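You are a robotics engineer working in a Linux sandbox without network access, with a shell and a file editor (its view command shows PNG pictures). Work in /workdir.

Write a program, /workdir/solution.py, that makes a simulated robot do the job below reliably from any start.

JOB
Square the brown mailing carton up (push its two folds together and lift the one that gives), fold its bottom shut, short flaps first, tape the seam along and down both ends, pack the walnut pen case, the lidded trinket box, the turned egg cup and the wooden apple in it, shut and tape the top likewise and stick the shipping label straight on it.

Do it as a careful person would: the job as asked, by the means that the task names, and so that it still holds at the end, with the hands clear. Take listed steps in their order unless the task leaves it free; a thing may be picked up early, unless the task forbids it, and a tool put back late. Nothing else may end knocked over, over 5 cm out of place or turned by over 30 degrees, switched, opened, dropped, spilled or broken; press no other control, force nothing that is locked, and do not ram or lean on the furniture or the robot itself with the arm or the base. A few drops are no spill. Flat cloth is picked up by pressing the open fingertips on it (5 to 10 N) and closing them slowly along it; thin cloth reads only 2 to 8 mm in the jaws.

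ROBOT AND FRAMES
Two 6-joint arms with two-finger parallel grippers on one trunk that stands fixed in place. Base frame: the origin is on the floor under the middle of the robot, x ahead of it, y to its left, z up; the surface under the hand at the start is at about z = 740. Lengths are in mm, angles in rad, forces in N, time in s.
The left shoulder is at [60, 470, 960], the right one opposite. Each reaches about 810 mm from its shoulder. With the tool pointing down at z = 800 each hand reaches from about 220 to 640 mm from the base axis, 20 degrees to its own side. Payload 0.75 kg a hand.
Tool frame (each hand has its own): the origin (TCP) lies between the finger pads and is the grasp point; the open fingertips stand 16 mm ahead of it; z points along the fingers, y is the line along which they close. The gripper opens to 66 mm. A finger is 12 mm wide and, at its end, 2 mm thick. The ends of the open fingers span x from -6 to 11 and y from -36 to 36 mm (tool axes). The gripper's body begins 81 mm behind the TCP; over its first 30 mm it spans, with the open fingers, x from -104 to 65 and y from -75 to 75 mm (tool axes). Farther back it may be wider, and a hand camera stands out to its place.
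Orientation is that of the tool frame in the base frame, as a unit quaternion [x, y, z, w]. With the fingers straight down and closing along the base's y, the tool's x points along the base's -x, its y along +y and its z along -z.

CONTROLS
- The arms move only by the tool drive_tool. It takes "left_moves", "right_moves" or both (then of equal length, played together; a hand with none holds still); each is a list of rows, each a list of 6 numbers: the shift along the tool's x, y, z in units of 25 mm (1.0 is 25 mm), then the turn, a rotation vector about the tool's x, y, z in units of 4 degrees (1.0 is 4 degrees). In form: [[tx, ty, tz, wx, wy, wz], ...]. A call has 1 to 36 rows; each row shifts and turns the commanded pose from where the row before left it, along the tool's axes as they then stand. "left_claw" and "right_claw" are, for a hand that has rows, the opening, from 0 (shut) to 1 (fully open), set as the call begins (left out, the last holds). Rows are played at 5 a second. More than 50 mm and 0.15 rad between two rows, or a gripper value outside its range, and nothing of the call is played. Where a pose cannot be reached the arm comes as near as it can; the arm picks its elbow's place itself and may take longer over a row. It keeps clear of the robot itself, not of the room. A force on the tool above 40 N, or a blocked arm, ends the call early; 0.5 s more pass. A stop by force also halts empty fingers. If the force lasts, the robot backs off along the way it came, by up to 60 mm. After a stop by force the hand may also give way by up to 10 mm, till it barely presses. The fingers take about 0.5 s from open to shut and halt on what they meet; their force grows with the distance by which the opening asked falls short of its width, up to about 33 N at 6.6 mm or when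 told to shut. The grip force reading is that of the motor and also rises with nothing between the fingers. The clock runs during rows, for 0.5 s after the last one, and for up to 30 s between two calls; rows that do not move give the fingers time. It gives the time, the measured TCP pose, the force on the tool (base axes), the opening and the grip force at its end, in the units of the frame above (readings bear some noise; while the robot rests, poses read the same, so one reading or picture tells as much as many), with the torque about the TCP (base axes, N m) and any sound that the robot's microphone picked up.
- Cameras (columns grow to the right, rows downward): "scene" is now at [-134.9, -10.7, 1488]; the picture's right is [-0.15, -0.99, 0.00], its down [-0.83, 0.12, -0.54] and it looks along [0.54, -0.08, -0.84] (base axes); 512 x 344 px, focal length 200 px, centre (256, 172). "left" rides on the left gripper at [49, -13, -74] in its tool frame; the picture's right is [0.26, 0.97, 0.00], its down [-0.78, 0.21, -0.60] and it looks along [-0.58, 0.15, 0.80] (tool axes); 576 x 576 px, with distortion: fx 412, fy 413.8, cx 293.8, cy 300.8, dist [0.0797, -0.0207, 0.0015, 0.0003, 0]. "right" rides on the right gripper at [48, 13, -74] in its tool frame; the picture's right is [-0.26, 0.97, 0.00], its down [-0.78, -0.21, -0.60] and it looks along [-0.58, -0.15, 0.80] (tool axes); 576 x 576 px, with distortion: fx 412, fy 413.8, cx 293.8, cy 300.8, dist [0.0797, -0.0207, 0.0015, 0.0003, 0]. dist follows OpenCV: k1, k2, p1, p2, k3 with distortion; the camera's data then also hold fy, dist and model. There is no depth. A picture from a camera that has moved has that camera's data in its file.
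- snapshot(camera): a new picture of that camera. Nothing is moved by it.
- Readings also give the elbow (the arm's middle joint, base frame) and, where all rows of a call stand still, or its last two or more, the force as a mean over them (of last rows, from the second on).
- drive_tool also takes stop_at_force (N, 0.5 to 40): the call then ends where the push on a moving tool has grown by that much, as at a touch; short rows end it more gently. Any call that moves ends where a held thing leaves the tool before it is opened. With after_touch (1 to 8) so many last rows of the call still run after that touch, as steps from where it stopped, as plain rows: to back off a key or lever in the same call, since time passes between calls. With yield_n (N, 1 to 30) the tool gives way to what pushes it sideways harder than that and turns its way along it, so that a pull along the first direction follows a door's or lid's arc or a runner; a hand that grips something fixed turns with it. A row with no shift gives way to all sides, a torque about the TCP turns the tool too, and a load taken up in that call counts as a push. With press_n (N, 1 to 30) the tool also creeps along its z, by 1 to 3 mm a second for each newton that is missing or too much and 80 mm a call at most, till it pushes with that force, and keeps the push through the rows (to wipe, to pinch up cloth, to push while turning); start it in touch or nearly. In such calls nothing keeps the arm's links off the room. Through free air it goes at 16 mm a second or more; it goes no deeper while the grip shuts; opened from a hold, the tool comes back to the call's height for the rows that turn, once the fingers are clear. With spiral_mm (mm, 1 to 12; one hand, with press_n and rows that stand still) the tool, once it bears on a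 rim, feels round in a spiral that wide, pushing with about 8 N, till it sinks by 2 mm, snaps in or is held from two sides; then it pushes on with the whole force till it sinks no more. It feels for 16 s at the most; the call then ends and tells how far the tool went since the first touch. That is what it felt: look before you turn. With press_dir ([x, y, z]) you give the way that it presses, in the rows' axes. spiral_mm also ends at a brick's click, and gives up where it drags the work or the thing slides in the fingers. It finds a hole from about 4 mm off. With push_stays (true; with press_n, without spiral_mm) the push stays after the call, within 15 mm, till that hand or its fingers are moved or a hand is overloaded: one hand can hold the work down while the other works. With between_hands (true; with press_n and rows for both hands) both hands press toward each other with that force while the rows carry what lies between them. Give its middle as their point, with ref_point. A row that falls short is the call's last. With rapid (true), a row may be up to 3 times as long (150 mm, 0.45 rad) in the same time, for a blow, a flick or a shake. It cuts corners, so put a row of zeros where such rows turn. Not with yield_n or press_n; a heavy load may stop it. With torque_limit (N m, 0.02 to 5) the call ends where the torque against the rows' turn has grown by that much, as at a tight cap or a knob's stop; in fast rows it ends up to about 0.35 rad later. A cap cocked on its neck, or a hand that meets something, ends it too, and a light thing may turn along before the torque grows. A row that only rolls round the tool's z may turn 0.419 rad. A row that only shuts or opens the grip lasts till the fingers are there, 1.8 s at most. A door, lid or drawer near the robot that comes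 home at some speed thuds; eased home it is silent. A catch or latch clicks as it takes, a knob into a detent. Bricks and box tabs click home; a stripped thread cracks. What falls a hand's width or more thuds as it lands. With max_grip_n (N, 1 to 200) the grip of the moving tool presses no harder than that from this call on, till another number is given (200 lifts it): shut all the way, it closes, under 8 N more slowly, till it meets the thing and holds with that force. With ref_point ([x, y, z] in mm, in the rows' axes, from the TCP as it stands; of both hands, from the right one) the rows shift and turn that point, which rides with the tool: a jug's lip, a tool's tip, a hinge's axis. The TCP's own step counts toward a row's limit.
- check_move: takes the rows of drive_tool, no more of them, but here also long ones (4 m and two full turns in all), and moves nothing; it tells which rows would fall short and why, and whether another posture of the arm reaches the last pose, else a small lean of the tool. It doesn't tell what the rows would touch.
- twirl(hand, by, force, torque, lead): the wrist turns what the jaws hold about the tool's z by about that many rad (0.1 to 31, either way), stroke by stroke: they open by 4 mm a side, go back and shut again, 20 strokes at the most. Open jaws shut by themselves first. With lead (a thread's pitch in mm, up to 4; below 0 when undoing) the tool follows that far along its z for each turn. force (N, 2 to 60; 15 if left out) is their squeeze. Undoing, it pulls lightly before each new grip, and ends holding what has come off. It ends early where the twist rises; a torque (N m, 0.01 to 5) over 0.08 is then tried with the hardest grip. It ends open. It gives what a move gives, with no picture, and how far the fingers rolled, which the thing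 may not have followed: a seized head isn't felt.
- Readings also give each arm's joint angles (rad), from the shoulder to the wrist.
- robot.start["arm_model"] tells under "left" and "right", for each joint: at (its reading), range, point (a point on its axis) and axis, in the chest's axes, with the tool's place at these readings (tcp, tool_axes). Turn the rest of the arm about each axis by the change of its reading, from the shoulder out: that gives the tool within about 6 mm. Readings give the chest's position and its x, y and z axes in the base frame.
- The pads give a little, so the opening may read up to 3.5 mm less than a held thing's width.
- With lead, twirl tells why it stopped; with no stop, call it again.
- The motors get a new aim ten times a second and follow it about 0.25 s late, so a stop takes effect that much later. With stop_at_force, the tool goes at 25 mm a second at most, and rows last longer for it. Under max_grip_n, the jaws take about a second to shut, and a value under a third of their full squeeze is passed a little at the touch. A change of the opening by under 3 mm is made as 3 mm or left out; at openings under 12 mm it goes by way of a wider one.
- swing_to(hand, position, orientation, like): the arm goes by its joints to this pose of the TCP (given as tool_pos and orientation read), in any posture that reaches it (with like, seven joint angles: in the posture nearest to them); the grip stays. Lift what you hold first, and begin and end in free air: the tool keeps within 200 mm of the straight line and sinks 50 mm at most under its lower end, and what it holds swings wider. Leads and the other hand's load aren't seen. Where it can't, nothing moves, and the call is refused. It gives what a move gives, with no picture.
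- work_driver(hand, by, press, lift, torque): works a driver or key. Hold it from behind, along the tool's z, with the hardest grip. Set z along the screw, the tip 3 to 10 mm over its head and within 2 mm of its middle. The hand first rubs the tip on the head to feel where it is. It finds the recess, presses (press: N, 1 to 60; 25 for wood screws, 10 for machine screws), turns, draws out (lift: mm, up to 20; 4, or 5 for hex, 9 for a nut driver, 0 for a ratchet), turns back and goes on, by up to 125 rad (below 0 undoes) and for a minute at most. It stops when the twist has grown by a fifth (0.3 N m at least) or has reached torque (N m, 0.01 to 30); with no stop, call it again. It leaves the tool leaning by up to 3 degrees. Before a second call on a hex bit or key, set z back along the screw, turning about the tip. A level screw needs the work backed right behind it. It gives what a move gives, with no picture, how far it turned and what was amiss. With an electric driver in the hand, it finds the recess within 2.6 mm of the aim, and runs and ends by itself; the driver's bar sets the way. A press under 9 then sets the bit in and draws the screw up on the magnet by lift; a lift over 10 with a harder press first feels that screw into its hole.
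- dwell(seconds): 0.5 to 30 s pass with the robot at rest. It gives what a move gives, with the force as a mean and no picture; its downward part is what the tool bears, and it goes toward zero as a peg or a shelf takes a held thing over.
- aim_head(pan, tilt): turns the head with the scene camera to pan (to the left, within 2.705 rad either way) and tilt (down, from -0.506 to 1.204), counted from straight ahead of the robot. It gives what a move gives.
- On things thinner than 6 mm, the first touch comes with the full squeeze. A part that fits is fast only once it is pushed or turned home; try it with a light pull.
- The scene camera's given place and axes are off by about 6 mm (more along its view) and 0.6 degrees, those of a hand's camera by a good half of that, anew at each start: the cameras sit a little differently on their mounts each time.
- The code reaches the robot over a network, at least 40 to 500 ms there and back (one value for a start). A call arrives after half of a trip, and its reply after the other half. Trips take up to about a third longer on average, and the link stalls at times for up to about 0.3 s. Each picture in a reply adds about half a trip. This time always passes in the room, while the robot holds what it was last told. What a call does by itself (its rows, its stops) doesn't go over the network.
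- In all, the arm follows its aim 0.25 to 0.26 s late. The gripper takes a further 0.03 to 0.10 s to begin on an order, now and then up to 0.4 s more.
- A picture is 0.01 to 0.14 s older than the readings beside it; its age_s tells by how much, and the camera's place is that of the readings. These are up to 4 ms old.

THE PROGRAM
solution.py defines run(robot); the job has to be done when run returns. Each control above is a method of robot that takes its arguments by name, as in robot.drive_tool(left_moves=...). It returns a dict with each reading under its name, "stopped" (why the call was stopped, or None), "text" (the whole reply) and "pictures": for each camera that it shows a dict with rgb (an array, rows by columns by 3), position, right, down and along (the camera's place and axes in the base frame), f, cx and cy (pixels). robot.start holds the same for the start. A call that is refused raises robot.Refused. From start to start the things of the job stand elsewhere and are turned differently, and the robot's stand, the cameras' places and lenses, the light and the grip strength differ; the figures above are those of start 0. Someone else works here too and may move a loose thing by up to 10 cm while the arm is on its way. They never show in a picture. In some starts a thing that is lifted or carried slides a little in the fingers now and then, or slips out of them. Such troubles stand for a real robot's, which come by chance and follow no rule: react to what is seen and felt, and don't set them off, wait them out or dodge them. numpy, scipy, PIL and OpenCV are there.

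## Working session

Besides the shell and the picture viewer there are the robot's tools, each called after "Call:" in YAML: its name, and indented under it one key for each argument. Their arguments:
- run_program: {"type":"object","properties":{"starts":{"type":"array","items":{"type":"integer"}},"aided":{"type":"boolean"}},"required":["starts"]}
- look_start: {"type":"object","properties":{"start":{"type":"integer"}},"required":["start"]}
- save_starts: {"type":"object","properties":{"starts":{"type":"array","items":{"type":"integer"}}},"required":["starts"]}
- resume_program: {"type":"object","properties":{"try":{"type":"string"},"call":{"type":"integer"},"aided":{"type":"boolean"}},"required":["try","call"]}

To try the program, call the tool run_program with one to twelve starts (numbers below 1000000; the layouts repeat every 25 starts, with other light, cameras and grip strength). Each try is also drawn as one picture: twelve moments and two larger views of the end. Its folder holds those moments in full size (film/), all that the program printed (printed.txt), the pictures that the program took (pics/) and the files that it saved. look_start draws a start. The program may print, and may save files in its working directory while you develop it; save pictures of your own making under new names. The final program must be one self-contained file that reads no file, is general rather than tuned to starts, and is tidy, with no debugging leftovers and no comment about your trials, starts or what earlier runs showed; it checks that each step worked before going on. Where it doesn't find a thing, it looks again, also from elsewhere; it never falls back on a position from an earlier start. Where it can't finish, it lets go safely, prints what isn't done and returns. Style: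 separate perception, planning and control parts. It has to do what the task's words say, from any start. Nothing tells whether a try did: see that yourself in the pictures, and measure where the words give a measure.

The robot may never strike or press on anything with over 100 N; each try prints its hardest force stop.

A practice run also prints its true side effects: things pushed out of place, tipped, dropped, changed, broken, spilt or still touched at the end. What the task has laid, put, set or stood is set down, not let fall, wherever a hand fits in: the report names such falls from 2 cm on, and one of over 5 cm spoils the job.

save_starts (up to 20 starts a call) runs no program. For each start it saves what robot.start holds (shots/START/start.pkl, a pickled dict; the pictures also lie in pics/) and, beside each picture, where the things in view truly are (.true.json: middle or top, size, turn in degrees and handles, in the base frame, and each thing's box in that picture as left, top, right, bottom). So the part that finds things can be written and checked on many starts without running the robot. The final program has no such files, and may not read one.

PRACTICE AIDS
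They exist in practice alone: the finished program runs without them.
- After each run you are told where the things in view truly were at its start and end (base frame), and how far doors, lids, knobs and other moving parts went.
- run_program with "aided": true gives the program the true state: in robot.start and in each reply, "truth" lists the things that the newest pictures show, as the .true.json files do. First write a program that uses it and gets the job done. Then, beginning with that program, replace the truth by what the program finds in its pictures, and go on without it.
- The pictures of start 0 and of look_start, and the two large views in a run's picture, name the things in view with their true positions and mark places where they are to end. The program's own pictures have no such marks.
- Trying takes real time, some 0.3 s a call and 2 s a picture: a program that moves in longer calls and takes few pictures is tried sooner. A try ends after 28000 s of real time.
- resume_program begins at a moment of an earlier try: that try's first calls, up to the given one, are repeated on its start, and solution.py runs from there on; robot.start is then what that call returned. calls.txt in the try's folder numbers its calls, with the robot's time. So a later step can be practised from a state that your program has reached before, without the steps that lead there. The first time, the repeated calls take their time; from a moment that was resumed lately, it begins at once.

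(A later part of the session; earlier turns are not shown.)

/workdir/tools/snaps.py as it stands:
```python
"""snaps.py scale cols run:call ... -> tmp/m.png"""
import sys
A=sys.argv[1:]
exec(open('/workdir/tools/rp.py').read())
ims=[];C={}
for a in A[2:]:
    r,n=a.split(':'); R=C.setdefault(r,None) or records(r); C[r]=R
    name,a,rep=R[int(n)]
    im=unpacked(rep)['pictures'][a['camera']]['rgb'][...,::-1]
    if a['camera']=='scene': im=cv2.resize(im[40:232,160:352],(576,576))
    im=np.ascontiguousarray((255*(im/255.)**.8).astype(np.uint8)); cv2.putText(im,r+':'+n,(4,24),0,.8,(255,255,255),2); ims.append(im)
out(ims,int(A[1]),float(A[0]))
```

```bash
cd /workdir && for r in 074_5 074_6 074_9 074_8 074_0 074_2; do echo == $r; d=runs/$(echo $r | sed 's/_/_start/'); grep -E "snap scene.*(ftf=[56][0-9]|fbf=[56][0-9])|pinch the long|fold the long flap room" $d/log.txt | cut -c1-150; done; python3 tools/snaps.py 0.8 2 74_2:795 74_2:816; sed -n '/def pinching_long/,/def holding_shut/p' src/46_planner.py
```

```text
== 074_5
260 WAY pinch the long flap room 28 cost 0 left
276 WAY fold the long flap room 51 cost 0 right
296 WAY fold the long flap room 60 cost 0 right
699 WAY pinch the long flap room 6 cost 2 left
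723 snap scene btf=-16 bw=89 fbf=90 ftf=62 ltf=87 lw=91 rbf=90 rtf=88 rw=91
723 WAY fold the long flap room 36 cost 0 right
743 snap scene btf=31 bw=89 fbf=90 ftf=62 ltf=87 lw=91 rbf=90 rtf=88 rw=91
743 WAY fold the long flap room 25 cost 0 right
== 074_6
278 WAY pinch the long flap room 28 cost 0 left
297 WAY fold the long flap room 58 cost 0 right
316 WAY fold the long flap room 60 cost 0 right
765 WAY pinch the long flap room 4 cost 2 left
785 snap scene btf=-17 bw=88 fbf=90 ftf=60 ltf=86 lw=92 rbf=90 rtf=89 rw=92
785 WAY fold the long flap room 38 cost 0 right
805 snap scene btf=32 bw=88 fbf=90 ftf=62 ltf=88 lw=92 rbf=90 rtf=89 rw=92
805 WAY fold the long flap room 25 cost 0 right
== 074_9
273 WAY pinch the long flap room 29 cost 0 left
290 WAY fold the long flap room 57 cost 0 right
309 WAY fold the long flap room 60 cost 0 right
737 WAY pinch the long flap room 5 cost 2 left
760 snap scene btf=-14 bw=90 fbf=90 ftf=60 ltf=87 lw=90 rbf=90 rtf=88 rw=90
760 WAY fold the long flap room 46 cost 0 right
780 snap scene btf=33 bw=90 fbf=90 ftf=61 ltf=87 lw=90 rbf=90 rtf=88 rw=90
780 WAY fold the long flap room 22 cost 0 right
== 074_8
313 WAY pinch the long flap room 34 cost 0 left
333 WAY fold the long flap room 55 cost 0 right
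352 WAY fold the long flap room 60 cost 0 right
492 WAY fold the long flap room 60 cost 0 right
632 WAY fold the long flap room 60 cost 0 right
1034 WAY pinch the long flap room 12 cost 3 left
1056 snap scene btf=-14 bw=89 fbf=90 ftf=62 ltf=87 lw=91 rbf=90 rtf=88 rw=91
1056 WAY fold the long flap room 34 cost 0 right
1076 snap scene btf=20 bw=89 fbf=90 ftf=63 ltf=87 lw=91 rbf=90 rtf=88 rw=91
1076 WAY fold the long flap room 27 cost 0 right
1192 WAY fold the long flap room 27 cost 0 right
== 074_0
303 WAY pinch the long flap room 38 cost 0 left
325 WAY fold the long flap room 59 cost 0 right
345 WAY fold the long flap room 60 cost 0 right
776 WAY pinch the long flap room 13 cost 3 left
799 snap scene btf=-16 bw=90 fbf=90 ftf=62 lbf=90 ltf=88 lw=90 rbf=90 rtf=88 rw=90
799 WAY fold the long flap room 38 cost 0 right
== 074_2
267 WAY pinch the long flap room 31 cost 0 left
285 WAY fold the long flap room 60 cost 0 right
303 WAY fold the long flap room 60 cost 0 right
773 WAY pinch the long flap room 9 cost 3 left
795 snap scene btf=-16 bw=89 fbf=90 ftf=62 ltf=87 lw=91 rbf=90 rtf=88 rw=91
795 WAY fold the long flap room 44 cost 0 right
816 snap scene btf=16 bw=89 fbf=90 ftf=63 ltf=87 lw=91 rbf=90 rtf=88 rw=91
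816 WAY fold the long flap room 27 cost 0 right
    def pinching_long(self, carton):
        """The left hand's pinch on the end of its long flap, which folds that over the short ones."""
        options = []
        for side, sign in itertools.product((90, 80, 70, 60, 40, 30), SIGNS):
            spot = ry(side * DEG) @ [0, 0, -26] + [LONG / 2 - 2.5, 0, FLAP - 14 * (side / 90) ** 2]
            poses = [flap_pinch(carton, 2, angle, spot[::2], side, sign)
                     for angle in [*np.linspace(carton.flaps[0, 2] / DEG, 62, 9), 40]]
            options.append((0.15 * abs(90 - side), [poses[0].backed(45)] + poses + [poses[-1].backed(45)], None))
        return self.way("pinch the long flap", [self.left], options, 24)

    def pushing_long(self, carton, along, gap):
        """The right hand's stroke that folds the other long flap, at that place along it."""
        angles, options = np.linspace(min(carton.flaps[0, 0] / DEG, 30) - 16, 92, 9), []
        for most, sign in itertools.product((36, 28, 20), SIGNS):
            stages = zip(angles, np.linspace(56, 52, 9), np.clip(85 - angles, 6, most))
            options.append((0.8 * (36 - most), flap_stroke(carton, 0, along, stages, sign * Y), None))
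        return self.way("fold the long flap", [self.right], options, gap)

    def holding_shut(self, carton):
```

View /workdir/tmp/m.png

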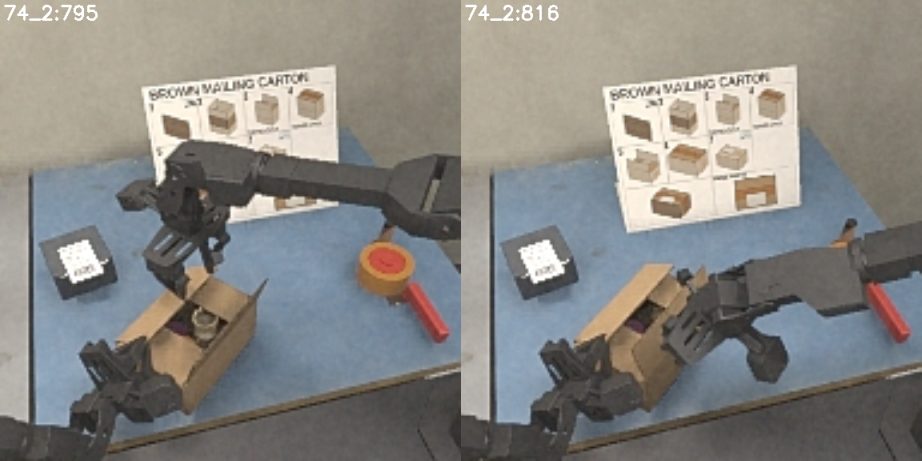

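```bash
cd /workdir && sed -n 1,300p src/46_planner.py
```

```text
# ======================================================================================
# Planning: the hands' ways for each part of the job
# ======================================================================================


class Planner:
    """Chooses ways for the two arms among the given blocks. Raises Failed where there is none."""

    def __init__(self, left, right, blocks):
        self.left, self.right, self.blocks = left, right, list(blocks)

    def way(self, what, arms, options, gap, parts=(), carried=(), enough=25.0):
        """The best of options (cost, poses, detail) for one of the arms, clear of parts too."""
        room, options = Room(self.blocks + list(parts)), list(options)
        ways = [best_way(arm, options, gap, room, carried, enough) for arm in arms]
        if not any(ways):
            raise Failed(f"there is no room or reach to {what}")
        return max(filter(None, ways), key=lambda way: min(way.room, enough) - way.cost)

    def viewing(self, arms, target, distance, directions, parts):
        """A pose, if there is one, from which a hand's camera sees target, in one of the directions from it."""
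        ways = []
        for arm in arms:
            options = [(k, [looking(arm, target + distance * unit(direction), target, up, 22 * DEG)], None)
                       for k, direction in enumerate(directions) for up in (Z, X, -X, Y, -Y)
                       if abs(unit(direction) @ up) < 0.95]
            ways.append(best_way(arm, options, FULL_GAP, Room(self.blocks + parts), enough=40))
        return max(filter(None, ways), key=lambda way: min(way.room, 40) - way.cost, default=None)

    # ---- the carton

    def sliding(self, start, goal, lean=FLAT_LEAN):
        """The open fingertips that press the carton flat and take it from start to goal: on its middle, or to
        turn it, on its end."""
        x, across = (75 + SHORT * np.cos(lean), X) if start.apart(goal)[1] > DEG else (SHORT / 2, Y)
        spots = [tip_at(np.array([x, 0, 11]), axes(-Z, sign * across)) for sign in SIGNS]
        options = [(0, [(start @ spot).backed(55 + SHORT * np.sin(lean)), start @ spot, goal @ spot], None) for spot in spots]
        return self.way("slide the carton", [self.right, self.left], options, FULL_GAP)

    def squaring(self, place, lean=2):
        """The ways of the hand that stops the left fold and of the one that lifts the right, from lean
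        on. They cost the more, the longer the lever is on which the soft first joint has to push."""
        stop = [stop_pose(place, lean, 18, 70), stop_pose(place, lean), stop_pose(place, 90), stop_pose(place, 90).backed(170)]
        first = fold_pose(place, lean).shifted(8 * place.R[:, 0])
        lift = ([first.shifted(70 * Z), first] + [fold_pose(place, each) for each in (25, 50, 78) if each > lean]
                + [fold_pose(place, 78, 5), fold_pose(place, 90, 35)] + [overfold_pose(place, each) for each in (90, 115, 145)])
        ways = []
        for what, arm, poses, gap in (("stop the left fold", self.left, stop, 0),
                                      ("lift the right fold", self.right, lift, FULL_GAP)):
            lever = abs((poses[1].p - arm.shoulder) @ place.R[:, 1])
            ways.append(self.way(what, [arm], [(0.4 * max(lever - 375, 0), poses, None)], gap))
        return ways

    def standing_up(self, carton):
        """A pinch of the lying carton's upper wall that stands it at the place of work."""
        goal = at_work(carton)
        path, options = carry_path(carton, goal, [45, 45, 45, 42, 38, 32, 26, 20, 16]), []
        for sign in SIGNS:
            grip = carton.placed(Pose()).hinge(2) @ Pose([0, 0, -3], axes(-Z, sign * X))
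            poses = (drawn_back(carton.pose @ grip, ((105, 36), (50, 27), (25, 16)), -carton.pose.R[:, 0])
                     + [pose @ grip for pose in path]
                     + drawn_back(goal.pose @ grip, ((50, 10), (105, 25)), goal.pose.R[:, 0]))
            options.append((0, poses, goal))
        return self.way("stand the carton up", [self.right], options, 56)

    def tipping(self, carton):
        """The two hands' ways that clasp the carton's ends and lay it on its side. Their detail is
        the outward direction of the wall at each pose."""
        path, ways = carry_path(carton, carton.placed(TIPPED).resting(), [22] * 9), []
        for arm, end in ((self.left, -1), (self.right, 1)):
            options = []
            for roll, first, last in itertools.product(range(0, 360, 30), *[(0, -14, 14)] * 2):
                tilts = np.interp(np.arange(len(path)), [1, len(path) - 2], [first, last]) * DEG
                toward = rx(roll * DEG) @ Y
                poses = [pose @ tip_at(np.array([end * END, -24, 26]),
                                       axes(np.sin(tilt) * toward - end * np.cos(tilt) * X, toward),
                                       x=3.8 + 4.6 * np.clip(tilt / 0.1, -1, 1))
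                         for pose, tilt in zip(path, tilts)]
                options.append((0.1 * abs(first - last), [poses[0].backed(25)] + poses + [poses[-1].backed(25)],
                                [end * pose.R[:, 0] for pose in path]))
            ways.append(self.way("tip the carton over", [arm], options, 36))
        return ways

    def spreading(self, carton):
        """The ways that push both long flaps out from inside, opposite each other, as far as there is room."""
        room, pairs = Room(self.blocks), []
        last = {k: next((angle + 4 for angle in range(-104, -121, -4) if room.clearance(
            dots(carton.flap(k, 0, angle * DEG)([[x, 0, FLAP] for x in range(-102, 103, 12)]))) < 5), -120) for k in (0, 2)}
        for along in (55, 65, 45, 35):
            ways = []
            for arm, k, sign in ((self.left, 2, 1), (self.right, 0, -1)):
                poses = [flap_spread(carton, k, angle, sign * along)
                         for angle in np.linspace(carton.flaps[0, k] / DEG + 14, last[k], 10)]
                ways.append(best_way(arm, [(0.4 * abs(along - 55), [poses[0].shifted(45 * Z)] + poses, None)], 0,
                                     Room(self.blocks + carton.blocks(without=[k]))))
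            pairs += [ways] * all(ways)
        if not pairs:
            raise Failed("there is no room or reach to spread the flaps")
        return max(pairs, key=lambda ways: min(min(way.room, 20) - way.cost for way in ways))

    def raising(self, carton):
        """The pinches that bend the long flaps so far that they then stand upright."""
        ways = []
        for arm, k in ((self.left, 2), (self.right, 0)):
            options, now = [], carton.flaps[0, k] / DEG
            for sign, side in itertools.product(SIGNS, (30, 15, 45)):
                poses = [flap_pinch(carton, k, angle, (50, FLAP - 24), side, sign)
                         for angle in [*np.linspace(now, UPRIGHT + (UPRIGHT - now) / 3, 9), UPRIGHT]]
                options.append((0.3 * abs(side - 30), [poses[0].backed(50)] + poses, None))
            ways.append(self.way("raise the flaps", [arm], options, 26, carton.blocks(without=[k])))
        return ways

    def folding_short(self, carton):
        """The strokes that fold both short flaps: the left with shut fingers, the right with one
        of its open ones, so that it ends as a wedge between the flaps. They are offset so as to
        push the tube square."""
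        angles, parts = (-25, -10, 10, 30, 50, 70, 92), carton.blocks(without=[1, 3])
        shut, spread, offset = [], [], np.clip(1.2 * (90 - carton.lean / DEG), -6, 6)
        for sign, most in itertools.product(SIGNS, (80, 70, 60)):
            stages = zip(angles, (51, 51, 51, 51, 48, 45, 42), np.minimum((80, 80, 75, 58, 46, 42, 42), most))
            shut.append((0.5 * (80 - most), flap_stroke(carton, 3, offset + 22, stages, sign * X), None))
            stages = zip(angles, (51, 51, 51, 51, 56, 61, 63), np.minimum((80, 80, 72, 55, 36, 16, 0), most))
            spread.append((0.5 * (80 - most), flap_stroke(carton, 1, offset - 22, stages, sign * X, sign * 34), None))
        parts = [part for part in parts if part.size[0] > SHORT + 10]
        return (self.way("fold the near short flap", [self.left], shut, 0, parts),
                self.way("fold the far short flap", [self.right], spread, FULL_GAP, parts))

    def pinching_long(self, carton):
        """The left hand's pinch on the end of its long flap, which folds that over the short ones."""
        options = []
        for side, sign in itertools.product((90, 80, 70, 60, 40, 30), SIGNS):
            spot = ry(side * DEG) @ [0, 0, -26] + [LONG / 2 - 2.5, 0, FLAP - 14 * (side / 90) ** 2]
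            poses = [flap_pinch(carton, 2, angle, spot[::2], side, sign)
                     for angle in [*np.linspace(carton.flaps[0, 2] / DEG, 62, 9), 40]]
            options.append((0.15 * abs(90 - side), [poses[0].backed(45)] + poses + [poses[-1].backed(45)], None))
        return self.way("pinch the long flap", [self.left], options, 24)

    def pushing_long(self, carton, along, gap):
        """The right hand's stroke that folds the other long flap, at that place along it."""
        angles, options = np.linspace(min(carton.flaps[0, 0] / DEG, 30) - 16, 92, 9), []
        for most, sign in itertools.product((36, 28, 20), SIGNS):
            stages = zip(angles, np.linspace(56, 52, 9), np.clip(85 - angles, 6, most))
            options.append((0.8 * (36 - most), flap_stroke(carton, 0, along, stages, sign * Y), None))
        return self.way("fold the long flap", [self.right], options, gap)

    def holding_shut(self, carton):
        """The left hand's stroke that presses its long flap down with one finger, and ends with the other
        finger across the seam."""
        options = [(0.3 * (45 - most), [
            tips_on_flap(carton, 2, angle, (72, 53), carton.pose.R @ rx(-min(90 - angle, most) * DEG) @ ry(-15 * DEG) @ axes(-Z, -X), y=18)
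            for angle in range(0, 91, 15)], None) for most in (45, 35, 25)]
        return self.way("hold the flaps down", [self.left], options, 34)

    def holding_aside(self, carton):
        """The left hand's way down on its long flap, out of the gun's path."""
        pose = tip_at(carton.pose([-60, 58, LID]), carton.pose.R @ rx(-35 * DEG) @ axes(-Z, -Y), x=-0.8)
        return self.way("hold the carton", [self.left], [(0, [pose.shifted(25 * Z), pose], None)], 40)

    # ---- tape and label

    def taking_gun(self, pose, grip=GUN_GRIP):
        """The way that lifts the gun. Its detail is the gun's pose once the fingers have shut, which turns
        it a little where the wrist can't roll to suit it. A gun that droops is righted by the table."""
        options, low = [], tip_at(grip(FINGERTIP * Z), GUN_GRIP.R, 0) if grip.R[0, 2] > 0.12 else grip
        for swerve, pull, twist in itertools.product((0, 30, 60, 90), (0, 30, 60), (0, 4, -4, 8, -8, 12, -12)):
            held = pose.turned(Z * twist * DEG, pose(grip.p))
            lift = zip(gun_lift(held, pull, swerve), (0, 0, 0.4, 1, 1))
            poses = [(held @ low).backed(110)] + [each @ low.toward(grip, share) for each, share in lift]
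            options.append((0.1 * (pull + swerve) + abs(twist), poses, held))
        return self.way("take the tape gun", [self.right], options, 50, enough=15)

    def taping(self, carton, grip=GUN_GRIP):
        """The gun's way over the carton. Its detail is the handle's rise on the far wall and on the near
        one, and the grip to reckon with: a twist of the gun may be left as it is, wholly or in part.
        The more squarely the handle points at a wall, the harder the fingers can press the roller on."""
        out, options = END + ROLLER_RADIUS, []
        for far, near, share in itertools.product((160, 148, 138), (12, 18, 24, 29, 33, 37), (0, 0.3, 0.6)):
            R = grip.toward(GUN_GRIP, share).R
            reckoned = Pose(ROLLER - R @ grip.inverse()(ROLLER), R)
            stages = [(out + 15, 8, 110), (out, 2, far), (out, 25, far), (out, 50, 120), (90, 76, 92), (85, 64, 70), (85, 64, 50),
                      (-90, 64, 50), (-out, 43, near_wall_rise(near, 43)), (-out, 2, near), (-out, 2, 62), (-out - 50, 14, 62)]
            if roller_pose(carton, *stages[1])(ROLL)[2] > TABLE + ROLL_RADIUS:
                cost = 1.2 * (near - 12) + 0.5 * (160 - far) + 2 * reckoned.apart(grip)[1] / DEG + share
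                options.append((cost, [roller_pose(carton, *stage) @ reckoned for stage in stages], (far, near, reckoned)))
        return self.way("tape the seam", [self.right], sorted(options, key=lambda option: option[0]), GUN.width,
                        carried=GUN.blocks_at(grip.inverse()), enough=12)

    def peeling(self, pose, carton):
        """The way that takes the label off its feeder so that it can be stuck on. Its detail is the grip."""
        plans = []
        for arm, sign, side in itertools.product((self.left, self.right), SIGNS, range(-75, 76, 15)):
            grip = label_grip(side, sign)
            pinch = label_pinch(pose, grip)
            takes = [(0.2 * (70 - back) + 0.15 * abs(side), [pinch.backed(back), pinch, pinch.shifted(pose.R @ [-8, 0, 20]),
                                                             pinch.shifted(100 * Z).backed(back - 20)], grip) for back in (70, 40)]
            take = best_way(arm, takes, 30, Room(self.blocks + carton.blocks()), enough=15)
            for merit, lay, _ in self.stickings(arm, grip, carton)[:1] if take else ():
                plans.append((merit + take.merit - 2 * np.abs(take.start - lay.start).max(), take))
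        if not plans:
            raise Failed("there is no room or reach to move the label")
        return max(plans, key=lambda plan: plan[0])[1]

    def stickings(self, arm, grip, carton):
        """(merit, the way that brings the label down, that of the other hand, which presses its far
        end), best first. The ways' detail is the label's pose on the carton."""
        plans = []
        for heading, flap in itertools.product((0, np.pi), SIGNS):
            goal = carton.pose @ Pose([0, 33 * flap, LID], rz(heading))
            descent = label_descent(goal, grip)
            lay = best_way(arm, [(0, [descent[0].shifted(25 * Z)] + descent + [descent[-1].backed(90)], goal)],
                           8, Room(self.blocks))
            press = lay and best_way(self.left if arm is self.right else self.right,
                                     label_presses(goal, [38]), 30, Room(self.blocks))
            if press and ball_gap(lay.balls[-2], press.balls[1]) > 5:
                plans.append((lay.merit + press.merit + flap, lay, press))
        return sorted(plans, key=lambda plan: -plan[0])

    def smoothing(self, pose):
        """The way that presses the label, which lies at pose, down from end to end."""
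        return self.way("press the label down", [self.left, self.right], label_presses(pose, [38, 12, -14, -40]), 30)

    # ---- the items

    def takes(self, thing, pose, room, tilts):
        """(the tool's pose on the item, way) for the ways to take it, cheapest first. A way's detail
        is the item's pose."""
        for (cost, grip), arm in itertools.product(grips(thing, tilts), (self.right, self.left)):
            options = ((cost, [(each @ grip).backed(105), each @ grip, (each @ grip).shifted(45 * Z)], each)
                       for each in alike(pose, thing.symmetry) if arm.may_reach(pose.p))
            take = best_way(arm, options, min(thing.width + 18, FULL_GAP), room, enough=12)
            if take:
                yield grip, take

    def putting(self, arm, thing, grip, goals, parts, rise=20):
        """The way that sets an item, held by grip, at the best of goals (cost, pose), or None."""
        options = ((cost, [(each @ grip).shifted(35 * Z).backed(rise), (each @ grip).shifted(35 * Z),
                           each @ grip, (each @ grip).backed(rise + 45)], each)
                   for cost, goal in goals if arm.may_reach(goal.p) for each in alike(goal, thing.symmetry))
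        return best_way(arm, options, thing.width + 8, Room(self.blocks + parts), enough=12)

    def moving(self, thing, pose, goals, parts, tilts, rise=20):
        """The ways that take an item at pose and set it at the best of goals (cost, pose), or None."""
        best, top = None, -np.inf
        for grip, take in self.takes(thing, pose, Room(self.blocks + parts), tilts) if goals else ():
            if 24 - take.cost - goals[0][0] <= top:
                break
            put = self.putting(take.arm, thing, grip, goals, parts, rise)
            if put and put.start[4] * take.start[4] > 0:
                score = min(take.room, 12) + min(put.room, 12) - take.cost - put.cost
                if score > top:
                    best, top = (take, put), score
        return best

    def raking(self, thing, pose, parts):
        """A list with the way, if there is one, of shut fingers that hook behind one end of a long item
        and swing it nearer. Its detail holds the item's poses on the way."""

        def remote(pose):    # how far the wrist has to go to grip it
            return min(np.linalg.norm(pose(170 * end * X) - self.right.shoulder) for end in SIGNS)

        room, options = Room(self.blocks + parts), []
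        for each, end, angle in itertools.product(alike(pose, np.pi), SIGNS, (55, 40, 25)):
            track = [each.turned(-end * a * DEG * Z, each(-60 * end * X)) for a in np.linspace(0, angle, 5)]
            gain = remote(each) - remote(track[-1])
            if gain > angle and room.clearance(dots(np.concatenate([on(thing.skin) for on in track[1:]]))) > 4:
                for tilt, skew, sign in itertools.product((15, 25, 35, 45, 52), (0, 25, -25), SIGNS):
                    hook = edge_at(np.array([52 * end, 20, 26]), rz(skew * DEG) @ rx(tilt * DEG) @ axes(-Z, sign * Y), 16, -sign)
                    behind = hook.shifted(8 * Y)
                    poses = [(each @ behind).shifted(55 * Z), each @ behind, *[on @ hook for on in track[1:]],
                             (track[-1] @ behind).shifted(55 * Z)]
                    options.append((0.5 * tilt + 0.1 * abs(skew) - 0.1 * gain, poses, track))
        return list(filter(None, [best_way(self.right, options, 0, room, enough=15)]))

    def packs_from(self, name, pose, rakes=1):
        """Whether an item at pose can be packed once the carton stands open, or at least be moved by the right hand."""
        thing, carton = THINGS[name], open_carton().folded(1.2 * SPREAD)
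        parts = carton.blocks()
        return (any(take.arm is self.right and take.room > 8
                    for _, take in self.takes(thing, pose, Room(self.blocks + parts), ALL_GRIPS))
                or bool(self.moving(thing, pose, slot(carton, name), parts, UPRIGHT_GRIPS, 100))
                or any(way.room > 8 and self.packs_from(name, way.detail[-1], 0)
                       for way in (self.raking(thing, pose, parts) if thing.symmetry and rakes else ())))


# ======================================================================================
# Planning: the use of the table
# ======================================================================================


def later_ways(planner):
    """The ways and the carton's blocks for all that is done to it once it stands."""
    open_down, open_up = Carton(WORK).resting(), open_carton()
    tipped = open_down.folded(90).placed(TIPPED).resting()
    ways = [*planner.tipping(open_down.folded(90)), planner.standing_up(tipped.over()),
            *planner.spreading(open_up), *planner.raising(open_up.folded(SPREAD)),
            *planner.folding_short(open_up), planner.pinching_long(open_up), planner.taping(open_up)]
    under_flaps = block([-END - 15, -SHORT - 15, 0], [END + 15, SHORT + 15, HEIGHT]).placed(PACKING)
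    return ways, open_down.blocks() + tipped.blocks() + [under_flaps]
```

```bash
cd /workdir && cat src/66_taping.py src/70_job.py
```

```text
# ======================================================================================
# The job: tape and label
# ======================================================================================


class TapeRun:
    """One strip of tape, laid by the right hand with the gun while the left presses on the flaps.
    A stage of it is the roller's x and z in the carton's frame, and the rise of the gun's handle.
    The gun is heard to rip for every few centimetres that stick, and to snap where the tape parts."""

    OUT, TOP = END + ROLLER_RADIUS, LID + ROLLER_RADIUS

    def __init__(self, cell):
        self.cell, self.body, self.hand = cell, cell.body, cell.right
        cell.begin(cell.planner().taping(cell.carton))
        self.carton = cell.track()
        cell.has_slid(self.hand, 3)
        grip = self.hand.held[1].inverse()
        if np.linalg.norm(grip(FINGERTIP * Z) - GUN_GRIP(FINGERTIP * Z)) > 10 or grip.apart(GUN_GRIP)[1] > 20 * DEG:
            raise Failed("the tape gun has slid in the fingers")
        self.way = cell.planner().taping(self.carton, grip)
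        self.far_rise, self.near_rise, self.grip = self.way.detail
        self.ahead, self.across = -self.carton.pose.R[:, 0], self.carton.pose.R[:, 1]
        self.hand.point = self.hand.held[1](ROLLER)
        self.offset = np.zeros(3)    # what the roller's place reads more than it is felt to be
        self.snug = self.hand.gap

    @property
    def twist(self):
        """How far the gun has turned about the tool's z, its handle prying the fingers open."""
        hand, tool = self.hand, self.hand.pose
        torque = np.cross(tool.R @ hand.load[1], -hand.load[0] * Z) - np.cross(tool.R @ hand.point, hand.push)
        return np.sign(torque @ tool.R[:, 2]) * 5 * DEG * np.clip(hand.gap - self.snug, 0, 4)

    @property
    def give(self):
        """How far the roller has yielded by that."""
        return self.hand.pose.R @ np.cross(self.twist * Z, self.hand.point) @ self.carton.pose.R

    @property
    def roller(self):
        return self.carton.pose.inverse()(self.hand.pose(self.hand.point)) + self.give - self.offset

    def feel(self, at):
        """Notes that the wall on which the roller is pressed puts it at that x."""
        self.offset[0] = np.clip(self.offset[0] + self.roller[0] - at, -16, 16)

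    def roll(self, stages, press=None):
        """Goes through stages, pressing the roller on with press. Returns what was heard."""
        mark = len(self.body.sounds)
        way = np.zeros(3) if press is None else unit(press) @ self.carton.pose.R
        for x, z, rise in stages:
            self.snug = min(self.snug, self.hand.gap)
            x, _, z = np.array([x, 0, z]) + self.offset - self.give * (1 - np.abs(way))
            pose = roller_pose(self.carton, x, z, rise - max(self.twist / DEG, 0)) @ self.grip
            self.hand.lean_in(12, 12, press)
            self.body.move({self.hand: pose}, 60, rows=2)
        return self.body.sounds[mark:]

    def ease(self, stage):
        """Goes to a stage with no push but what it takes to stay over the seam."""
        push = self.hand.push @ self.across * self.across
        pose = roller_pose(self.carton, stage[0] + self.offset[0], *stage[1:]) @ self.grip
        self.body.move({self.hand: pose}, 50, rows=2, pushes={self.hand: push})

    def up_far_wall(self):
        out, rise, left = self.OUT, self.far_rise, self.cell.left
        self.body.press({left: left.push * [1, 1, 0] - 16 * Z}, 2)
        for force in (6, 8, 10):
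            self.roll([(out + 10, 8, rise - 15), (out + 6, 6, rise), (out + 4, 4, rise)])
            self.roll([(out, 4, rise)], 0.6 * force * self.ahead)
            self.feel(out)
            self.roll([(out, 4, rise)], force * self.ahead)
            self.feel(out)
            if "rip" in self.roll([(out, z, rise) for z in (8, 19, 30)], force * self.ahead):
                return
            self.ease((out + 12, 25, rise))
        raise Failed("the tape doesn't catch")

    def over_far_edge(self):
        """Lifts the roller over the ends of the long flaps, on which it would hook."""
        out, top, rise = self.OUT, self.TOP, min(self.far_rise - 5, 142)
        self.roll([(out, 38, rise), (out, 45, rise)], 5.5 * self.ahead)
        self.roll([(out, 46, 128)], 1.5 * self.ahead)
        self.feel(out)
        for x in (92, 82):
            self.ease((out + 3, top + 14, 112))
            self.roll([(out - 8, top + 14, 104), (x, top + 13, 96), (x, top + 9, 92)])
            self.roll([(x, top, 90)], -4 * Z)
            self.roll([(x - 4, top, 90)], -8 * Z)
            if self.roller[0] < 100 and self.roller[2] > top - 8:
                return
        raise Failed("the roller doesn't get over the edge")

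    def along_seam(self):
        body, left, force = self.body, self.cell.left, 7.5
        body.move({left: left.aim.shifted(30 * Z)}, 40, pushes={left: 0 * Z})
        aside = self.cell.planner().holding_aside(self.carton)
        self.cell.begin(aside)
        body.move({left: aside[1]}, 40)
        body.press({left: -18 * Z}, 4)
        self.roll([(85, self.TOP, 70), (82, self.TOP, 55), (68, self.TOP, 55)], -force * Z)
        for x in range(38, -91, -32):
            force += 1.5 * ("rip" not in self.roll([(x, self.TOP, 55)], -force * Z))
            if force > 11 or self.roller[0] > x + 20:
                raise Failed("the roller doesn't run along the seam")

    def at_near_wall(self, z, off=0):
        return -self.OUT - off, z, near_wall_rise(self.near_rise, z)

    def over_near_edge(self):
        """Rolls on till the roller is felt to drop, and brings it to the wall below the edge."""
        level = self.roller[2]
        for x in range(-100, -150, -7):
            self.roll([(x, self.TOP - 1, 44)], -5.5 * Z)
            if x < -105 and self.roller[2] < level - 7:
                break
        self.offset[0] = min(x + self.offset[0] + self.OUT - 6, 0)
        self.ease(self.at_near_wall(45, 4))
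        self.roll([self.at_near_wall(43, 3)])
        self.roll([self.at_near_wall(41)], -2.5 * self.ahead)

    def down_near_wall(self):
        """Rolls down, never back, as the pull of the tape keeps the gun from twisting."""
        z, force, heard = 41, 4.8, ""
        while z > 3:
            self.feel(-self.OUT)
            z = max(min(z - 6.5, self.roller[2] - 3), 3)
            heard += self.roll([self.at_near_wall(z)], -force * self.ahead)
            force = min(force + 1.4 * ("rip" not in heard and z < 30), 8)

    def cut(self):
        """Tilts the blade into the tape."""
        cut = any(self.roll([(-self.OUT, z, angle)], -force * self.ahead).endswith("snap")
                  for z, force in ((4, 3.5), (16, 5), (28, 6)) for angle in (41, 49, 56, 62, 68))
        self.body.move({self.hand: self.way[-1]}, 30, pushes={self.hand: 0 * Z})
        if not cut:
            raise Failed("the blade doesn't cut the tape")

    def lay(self):
        """Lays the strip. False if it has parted on the way."""
        body, left = self.body, self.cell.left
        self.up_far_wall()
        body.sounds = ""
        self.over_far_edge()
        self.along_seam()
        self.over_near_edge()
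        whole = "snap" not in body.sounds
        self.down_near_wall()
        self.cut()
        self.hand.point = np.zeros(3)
        body.move({self.hand: self.way[-1].shifted(60 * Z)}, 50)
        body.press({left: 0 * Z}, 2)
        body.move({left: left.retreat(90)})
        return whole


def check_tape(cell):
    """Looks at the seam from both ends. Glare may hide the tape on top from one of them."""
    cell.park()
    carton, seam, ends = cell.track(), [], []
    for end, hand in ((-1, cell.left), (1, cell.right)):
        outward, across = end * carton.pose.R[:, 0], carton.pose.R[:, 1]
        directions = [outward + up * Z + side * across for up in (1.0, 1.5) for side in (0, -0.4, 0.4)]
        view = cell.look_at([hand], carton.pose([end * (END - 15), 0, LID]), 280, directions) or cell.eyes.view()
        cell.park(hand)
        seam.append(taped_share(view, carton, [[x, 0, LID] for x in range(-95, 100, 10)]))
        ends.append(taped_share(view, carton, [[end * END, 0, z] for z in range(16, 44, 5)]))
    if min(max(seam), *ends) < 0.7:
        raise Failed("the tape isn't on all of the seam")


def take_label(cell):
    """Peels the label off its feeder, and holds it over the carton."""
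    body = cell.body
    cell.park()
    cell.track()
    cell.seek(["label"])
    hand, (way,) = cell.approach("label", lambda: [cell.planner(["label"]).peeling(cell.things["label"], cell.carton)])
    body.settle(hand)
    body.arrive(hand, way[1], 40)
    body.claw(0, hand)
    body.move({hand: way[2]}, 20)
    body.move({hand: way[3]}, 40)
    hand.held, pose = ("peeled label", way.detail.inverse()), cell.things["label"]
    cell.begin(cell.planner().stickings(hand.arm, way.detail, cell.carton)[0][1])
    left_behind = find_on_table(cell.eyes.view(), THINGS["label"].looks, 2 * np.pi, pose)
    if left_behind and left_behind.apart(pose)[0] < 12:
        hand.held = None
        raise Failed("the fingers missed the label")


def stick_label(cell):
    """Lays the label along the seam, and lets go of it once the other hand presses on its far end."""
    body, hand = cell.body, cell.left if cell.left.held else cell.right
    if not hand.held:
        return
    plans = cell.planner().stickings(hand.arm, hand.held[1].inverse(), cell.track())
    if not plans:
        raise Failed("there is no room or reach to lay the label")
    _, lay, press = plans[0]
    cell.begin(lay)
    body.settle(hand)
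    body.move({hand: lay[1:-1]}, 20)
    cell.label, hand.held = lay.detail, None
    body.settle(hand)
    presser = cell.begin(press)
    dab(body, presser, press[1])
    body.claw(lay.gap, hand)
    body.move({hand: hand.aim.shifted(lay.detail.R @ [-25, 0, 2])}, 15)
    body.move({hand: hand.retreat(70)})
    body.move({presser: press[0]}, 30, pushes={presser: 0 * Z})


def dab(body, hand, pose):
    """Presses the fingertips down at pose."""
    body.move({hand: pose.shifted(24 * Z)}, 60)
    body.move({hand: pose.shifted(2 * Z)}, 30)
    body.bear_down(hand, 6)


def smooth_label(cell):
    """Looks where the label lies, presses all of it down, and checks that it is straight."""
    body = cell.body
    for look in (True, False):
        cell.park()
        view = cell.look_at(cell.free_hands(), cell.label.p, 260, [Z, Z - 0.4 * X, Z - X]) or cell.eyes.view()
        seen = find_on_table(view, {"white": [LABEL.corners + (cell.label.p[2] - TABLE) * Z]}, np.pi,
                             on_table(*cell.label.p[:2], cell.label.yaw))
        if not seen:
            raise Failed("the label isn't on the carton")
        cell.label = Pose([*seen.p[:2], cell.label.p[2]], seen.R)
        if look:
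            way = cell.planner().smoothing(cell.label)
            hand = cell.alone(way)
            for pose in way[1:]:
                dab(body, hand, pose)
                body.move({hand: pose.shifted(24 * Z)}, 30, pushes={hand: 0 * Z})
            body.move({hand: hand.retreat(80)})
    cell.park()
    if abs(wrap(cell.label.yaw - cell.carton.pose.yaw, np.pi)) > 8 * DEG:
        raise Failed("the label is askew")


# ======================================================================================
# The job: its steps
# ======================================================================================


class Job:
    def __init__(self, robot):
        self.cell = Cell(robot)

    def steps(self):
        cell = self.cell
        return [("look round", self.look_round),
                ("make room", self.make_room),
                ("square the carton up", self.square_up),
                ("stand it bottom up", lambda: stand_up(cell)),
                ("fold the bottom shut", lambda: fold_flaps(cell)),
                ("tape the bottom", self.tape),
                ("tip the carton over", lambda: tip_over(cell)),
                ("stand it upright", lambda: stand_up(cell)),
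                ("spread the flaps", lambda: spread_flaps(cell)),
                *[(f"pack the {name}", lambda name=name: pack(cell, name)) for name in ITEMS],
                ("raise the flaps", lambda: raise_flaps(cell)),
                ("fold the top shut", lambda: fold_flaps(cell)),
                ("tape the top", lambda: self.tape(cell.gun_home)),
                ("take the label", lambda: take_label(cell)),
                ("stick it on", lambda: stick_label(cell)),
                ("press it down", lambda: smooth_label(cell))]

    def look_round(self):
        cell = self.cell
        cell.calibrate()
        cell.seek(LAID_OUT)
        cell.fixtures, cell.gun_home = STAND + [backdrop(cell.things)], cell.things["tape gun"]

    def make_room(self):
        """Puts aside what stands in the way, slides the carton to where both hands reach it, and
        fetches the items that would be out of reach behind it."""
        cell, unfetched = self.cell, list(ITEMS)
        for _ in range(8):
            track_lean(cell)
            cell.seek(LAID_OUT)
            places, room, loose = plan_workplace(cell.left.arm, cell.right.arm, cell.fixtures, cell.table, cell.things,
                                                 cell.carton.place)
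            loose += [name for name in ITEMS if name not in loose and intrudes(gun_room(cell), name, cell.things[name])]
            clear(cell, room, loose)
            for place in places:
                slide(cell, place)
            if not places and not loose:
                far = [name for name in unfetched if not cell.planner(ITEMS).packs_from(name, cell.things[name])]
                if not far:
                    return
                unfetched.remove(far[0])
                fetch(cell, far[0], lambda: good_spots(cell, far[0], room), ALL_GRIPS)
        raise Failed("the table doesn't come clear")

    def square_up(self):
        """Opens the flat carton out and folds it so far over that it springs back to square."""
        cell = self.cell
        lean, fold_to = track_lean(cell), 142
        for _ in range(3):
            if lean < 85:
                if lean < 50 and not self.attempt("reach the folds", lambda: cell.planner().squaring(cell.carton.place, lean)):
                    self.make_room()
                open_out(cell)
                overfold(cell, fold_to)
                lean = track_lean(cell)
                fold_to = min(fold_to + (91 - lean) * (lean > 60), 158)
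        if abs(lean - 90) > 10:
            raise Failed("the carton doesn't come square")

    def tape(self, home=None):
        cell = self.cell
        hold_shut(cell)
        cell.seek(["tape gun"])
        pose = take_gun(cell)
        whole = TapeRun(cell).lay()
        cell.park(cell.left)
        lay_gun(cell, home or pose)
        if not whole:
            raise Failed("the tape has torn")
        check_tape(cell)

    def recover(self):
        """Lets go of everything and takes the hands out of the way. False if they don't come free."""
        cell = self.cell
        for hand in (cell.right, cell.left):
            for act in (lambda: release(cell, hand), lambda: cell.park(hand), lambda: cell.body.swing(hand, hand.q)):
                for _ in range(2):
                    if self.attempt("let go", act):
                        break
        return all(hand.held is None or hand.held[0] == "peeled label" for hand in (cell.left, cell.right))

    def attempt(self, what, act):
        try:
            act()
            return True
        except Exception as trouble:    # whatever it is, the hands have to be brought to safety
            print(f"Trouble with the step '{what}': {trouble}.")
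            return False

    def do(self, what, step):
        """Tries a step up to six times. False if it can't be done."""
        for _ in range(6):
            if self.attempt(what, step):
                return True
            if not self.recover():
                break
        return False


def run(robot):
    job = Job(robot)
    steps = job.steps()
    for index, (what, step) in enumerate(steps):
        if not job.do(what, step):
            print("Not done: " + ", ".join(what for what, _ in steps[index:]) + ".")
            return
    print("The carton is packed, taped and labelled.")
```

```bash
cd /workdir && cat tools/tp.py; python3 tools/tp.py 074_8 074_5 074_6 074_9 074_0 074_2 | cut -c1-330
```

```text
"""tp.py run_start.. : one line per taping run: sounds by stage"""
import sys,re,glob
for r in sys.argv[1:]:
    L=open('/workdir/runs/%s/log.txt'%r.replace('_','_start')).read().split('\n'); out=None; snd=''; last=None
    for l in L:
        n=l.split(' ')[0]
        if 'WAY tape the seam' in l and out is None: out=''; cost=l.split('cost ')[-1].split()[0]; n0=n
        if out is None: continue
        if 'heard' in l: snd=l.split('heard: ')[1].replace('rip','r').replace('snap','S').replace(', ','')
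        m=re.search(r' (roll|ease):\d+<(\w+):',l)
        if m:
            if m[2]!=last: out+=' %s@%s '%(m[2][0]+m[2].split('_')[-2][:4] if '_' in m[2] else m[2],n); last=m[2]
            out+=(snd if len(snd)==1 else '(%s)'%snd) if snd else '.'; snd=''
        if 'lay_gun' in l or 'PRINT Tr' in l:
            print(r,'c'+cost,out,l.split(':')[-1][:40] if 'PRINT' in l else ''); out=None; last=None
074_8 c0  ufar@417 ...r...r ofar@425 .r......r aalon@439 r....(Sr)rr onear@447 ......... dnear@456 ..r.r. cut@462 .S 
074_8 c0  ufar@554 ...r...r ofar@562 r.......r aalon@576 r....(Sr)rr onear@584 ......... dnear@593 .r..r. cut@599 ..S 
074_8 c0  ufar@694 ...r...r ofar@702 .r......r aalon@716 r...rrrr onear@724 ...... dnear@730 rr..r. cut@736 .S 
074_8 c36  ufar@1139 ....r..r ofar@1147 ........r aalon@1160 .....S  the roller doesn't run along the seam.
074_8 c36  ufar@1245 ...r...r ofar@1253 .......r. aalon@1266 r.r.rrrr onear@1274 ..... dnear@1279 .... cut@1283 .........S 
074_5 c0  ufar@360 ...r..r. ofar@368 r......r. aalon@381 r.rrrrrr onear@389 ....r dnear@394 r..r.. cut@400 .S 
074_5 c36  ufar@800 ...r..r. ofar@808 r.......r aalon@821 r..rrrrr onear@829 ..... dnear@834 r..r.(Sr) cut@840 .S 
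074_6 c0  ufar@390 ......rr ofar@398 .r.....r. aalon@411 r.rrrrrr onear@419 ....r dnear@424 .r..r. cut@430 .S 
074_6 c36  ufar@866 ...r..r. ofar@874 r......r. aalon@888 r...rrrr onear@896 ...... dnear@902 r..r.. cut@908 .S 
074_9 c0  ufar@371 ......rr ofar@379 r......r. aalon@393 r.rrrrrr onear@401 ....r dnear@406 .r.r.. cut@412 .S 
074_9 c36  ufar@840 ....r.r. ofar@848 r.r...... aalon@861 r..rrrrr onear@869 r..... dnear@875 r.r... cut@881 .S 
074_0 c0  ufar@411 ....r.r. ofar@419 r......r. aalon@433 r..rrrrr onear@441 ....r dnear@446 .r.r.. cut@452 ..S 
074_2 c0  ufar@367 ...r..r. ofar@375 r......r. aalon@389 r.rrrrrr onear@397 ....r dnear@402 .r...r cut@408 .S 
```

```bash
cd /workdir && cat tools/roll.py; python3 tools/roll.py 074_8 400 482 | cut -c1-200
```

```text
"""roll.py run_start from to : roller in the carton frame"""
import sys,re,numpy as np
r,a,b=sys.argv[1],int(sys.argv[2]),int(sys.argv[3]); C=None; snd=''
V=lambda s:np.array([float(x) for x in s.split()])
for l in open('/workdir/runs/%s/log.txt'%r.replace('_','_start')):
    n=int(l.split(' ')[0])
    m=re.search(r'TRACK __init__.*? \[(.*?)\] yaw (\S+)',l)
    if m and n<=a+200 and (C is None or n<=b):
        y=np.radians(float(m[2])); C=V(m[1]),np.array([[np.cos(y),np.sin(y),0],[-np.sin(y),np.cos(y),0],[0,0,1]])
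    if not a<=n<=b: continue
    if 'heard' in l: snd=l.split('heard: ')[1].strip()
    m=re.search(r't\d+ \w+:\d+<(\w+):\d+ \| r \[(.*?)\] lag \[(.*?)\] F \[(.*?)\] push \[(.*?)\] gap (\S+)',l)
    if m and C:
        f=lambda v:'%4.0f %3.0f %3.0f'%tuple(v)
        print(n,m[1][:9].ljust(9),f(C[1]@(V(m[2])-C[0])),'|lag',f(C[1]@V(m[3])),'|F',f(C[1]@V(m[4])),'|P',f(C[1]@V(m[5])),'g',m[6],snd); snd=''
417 up_far_wa  134  -0   4 |lag   -4   0   4 |F   -3  -3  -3 |P   -0   0  -1 g 21.8 
418 up_far_wa  127   1   5 |lag   -1  -1   1 |F   -3  -2  -3 |P   -1   0   0 g 21.8 
419 up_far_wa  125   2   4 |lag   -0  -2  -0 |F    1   1  -4 |P   -1  -0   0 g 21.8 
420 up_far_wa  115  -1   2 |lag    5   0   2 |F    3   2  -8 |P   -4  -1   0 g 21.8 rip
421 up_far_wa  115   1   4 |lag    0  -1  -0 |F    8   3  -8 |P   -6  -1   1 g 21.8 
422 up_far_wa  114   1   6 |lag    0  -1   2 |F    8   3  -9 |P   -6  -2   1 g 21.8 
423 up_far_wa  113  -0  14 |lag    1   1   5 |F    7   3  -8 |P   -6  -3   1 g 22.0 
424 up_far_wa  112  -1  33 |lag    2   1   0 |F    8   3  -8 |P   -6  -3   2 g 22.2 rip
425 over_far_  107   0  50 |lag    7  -0  -5 |F    6   4  -7 |P   -5  -2   2 g 22.6 
426 over_far_  107   0  56 |lag    8  -0   2 |F    3  -1  -7 |P   -6  -2   1 g 22.6 rip
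427 over_far_  108   1  62 |lag    7  -1  -4 |F    3   3  -6 |P   -2  -2   2 g 22.5 
428 over_far_  122  -2  74 |lag   -4   2   4 |F    0   0  -7 |P   -0  -2   0 g 21.8 
429 over_far_  107  -1  78 |lag    1   1   0 |F    1   4  -5 |P   -0  -1   1 g 21.8 
430 over_far_   88  -0  78 |lag   -1   0  -1 |F    1   3  -4 |P   -0  -1   1 g 21.8 
431 over_far_   87  -2  73 |lag    0   2   0 |F    1   4  -4 |P   -0  -1   1 g 21.8 
432 over_far_   89  -3  60 |lag   -2   3   4 |F    0   0  -1 |P   -0   0  -4 g 21.8 
433 over_far_   89  -3  60 |lag   -6   3   5 |F    1   1   3 |P   -0   2  -8 g 21.8 rip
439 along_sea   74  -1  59 |lag    6   1   5 |F    0  -3  -2 |P   -1   4  -8 g 21.8 rip
440 along_sea   71  -3  58 |lag    6   4   6 |F    1  -1  -3 |P   -0   5  -8 g 21.8 
441 along_sea   63  -1  59 |lag    0   1   6 |F    2  -4  -4 |P    1   7  -8 g 21.8 
442 along_sea   35   0  59 |lag   -2  -0   6 |F    3  -3  -2 |P    1   7  -8 g 21.8 
443 along_sea    3   1  58 |lag   -1  -1   6 |F    2  -2  -1 |P    0   7  -9 g 21.8 
444 along_sea  -28   1  58 |lag   -3  -1   7 |F    4  -3   0 |P    0   7 -10 g 21.8 snap, rip
445 along_sea  -61  -1  57 |lag   -2   1   7 |F    3  -3   0 |P   -0   6 -10 g 21.8 rip
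446 along_sea  -92   2  57 |lag   -3  -1   7 |F    3  -3  -1 |P   -0   7 -10 g 21.8 rip
447 over_near -105   4  57 |lag    0  -4   6 |F    3  -3  -3 |P   -1   6  -6 g 21.8 
448 over_near -113   1  51 |lag    2  -1  12 |F    4  -3  -4 |P   -0   4  -6 g 21.8 
449 over_near -121   1  51 |lag    2  -1  12 |F    4  -2  -4 |P    0   3  -6 g 21.8 
450 over_near -126   1  51 |lag   -0  -1  12 |F    4  -3  -4 |P    1   2  -6 g 21.8 
451 over_near -133   1  51 |lag   -0  -1  12 |F    3  -3  -4 |P    1   2  -6 g 21.8 
452 over_near -142   0  49 |lag    2  -0  14 |F    4  -3  -4 |P    1   1  -6 g 21.8 
453 over_near -150   3  42 |lag   -0  -2   3 |F    4  -3  -2 |P    0   1   0 g 21.8 
454 over_near -148   2  44 |lag   -0  -2  -1 |F    0   0  -3 |P    0  -0   1 g 21.8 
455 over_near -137   3  40 |lag   -9  -3   2 |F   -5   3  -6 |P    2  -1   1 g 21.8 
456 down_near -121   3  38 |lag  -16  -2  -3 |F   -5   5  -7 |P    5  -3   1 g 21.8 
457 down_near -117  -2  26 |lag   -4   2   2 |F   -7   4  -7 |P    5  -5   1 g 21.8 
458 down_near -115  -2  24 |lag   -2   2  -2 |F   -5   0  -3 |P    6  -4   1 g 22.0 rip
459 down_near -114  -1  17 |lag   -2   1   2 |F   -1  -1  -3 |P    6  -2   0 g 22.2 
460 down_near -113   1  14 |lag   -3  -1  -1 |F   -2  -2  -2 |P    6  -2   1 g 22.4 rip
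461 down_near -112   1  11 |lag   -4  -1   2 |F   -1  -3  -2 |P    6  -2   1 g 22.4 
462 cut       -110  -0  14 |lag   -7   0   0 |F   -6   3  -6 |P    3  -3   1 g 22.4 
463 cut       -109  -1  11 |lag   -7   1  -0 |F   -7   3  -6 |P    3  -3   1 g 22.4 snap
464 lay       -169  -1  10 |lag   -1   1   4 |F    0   0  -7 |P    0   0   0 g 22.4 
465 tape      -231   0 254 |lag    0   0   4 |F    0   0  -7 |P    0   0   0 g 22.4 
470 tape       -88 104 287 |lag    1  -1   4 |F   -1   2  -5 |P    0   0   0 g 21.8 
472 tape       410 -263  48 |lag   -1  -1  -1 |F   -4  -2  -3 |P    0   0   0 g 21.8 
473 lay_gun    410 -265  47 |lag   -1   1   1 |F    5   1  -6 |P    0   0   0 g 21.8 
474 lay_gun    409 -265  48 |lag    0   1  -0 |F    6   2  -6 |P    0   0   0 g 21.8 
477 tape       413 -263  48 |lag   -1   1   0 |F    6   1  -5 |P    0   0   0 g 21.8 
478 tape       366 -257 -57 |lag   -2  -2  -2 |F    3   2  -3 |P    0   0   0 g 21.8 
479 tape       360 -264 -88 |lag   -2   0  -3 |F    1   1   0 |P    0   0   0 g 21.8 
480 tape       359 -264 -90 |lag   -1   0  -1 |F    1   1   0 |P    0   0   0 g 21.8 
481 let_go     359 -264 -90 |lag   -1   1  -1 |F    0   0   0 |P    0   0   0 g 49.8 
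482 tape       353 -273  21 |lag   -1  -2  -2 |F   -1  -0  -2 |P    0   0   0 g 49.8 
```

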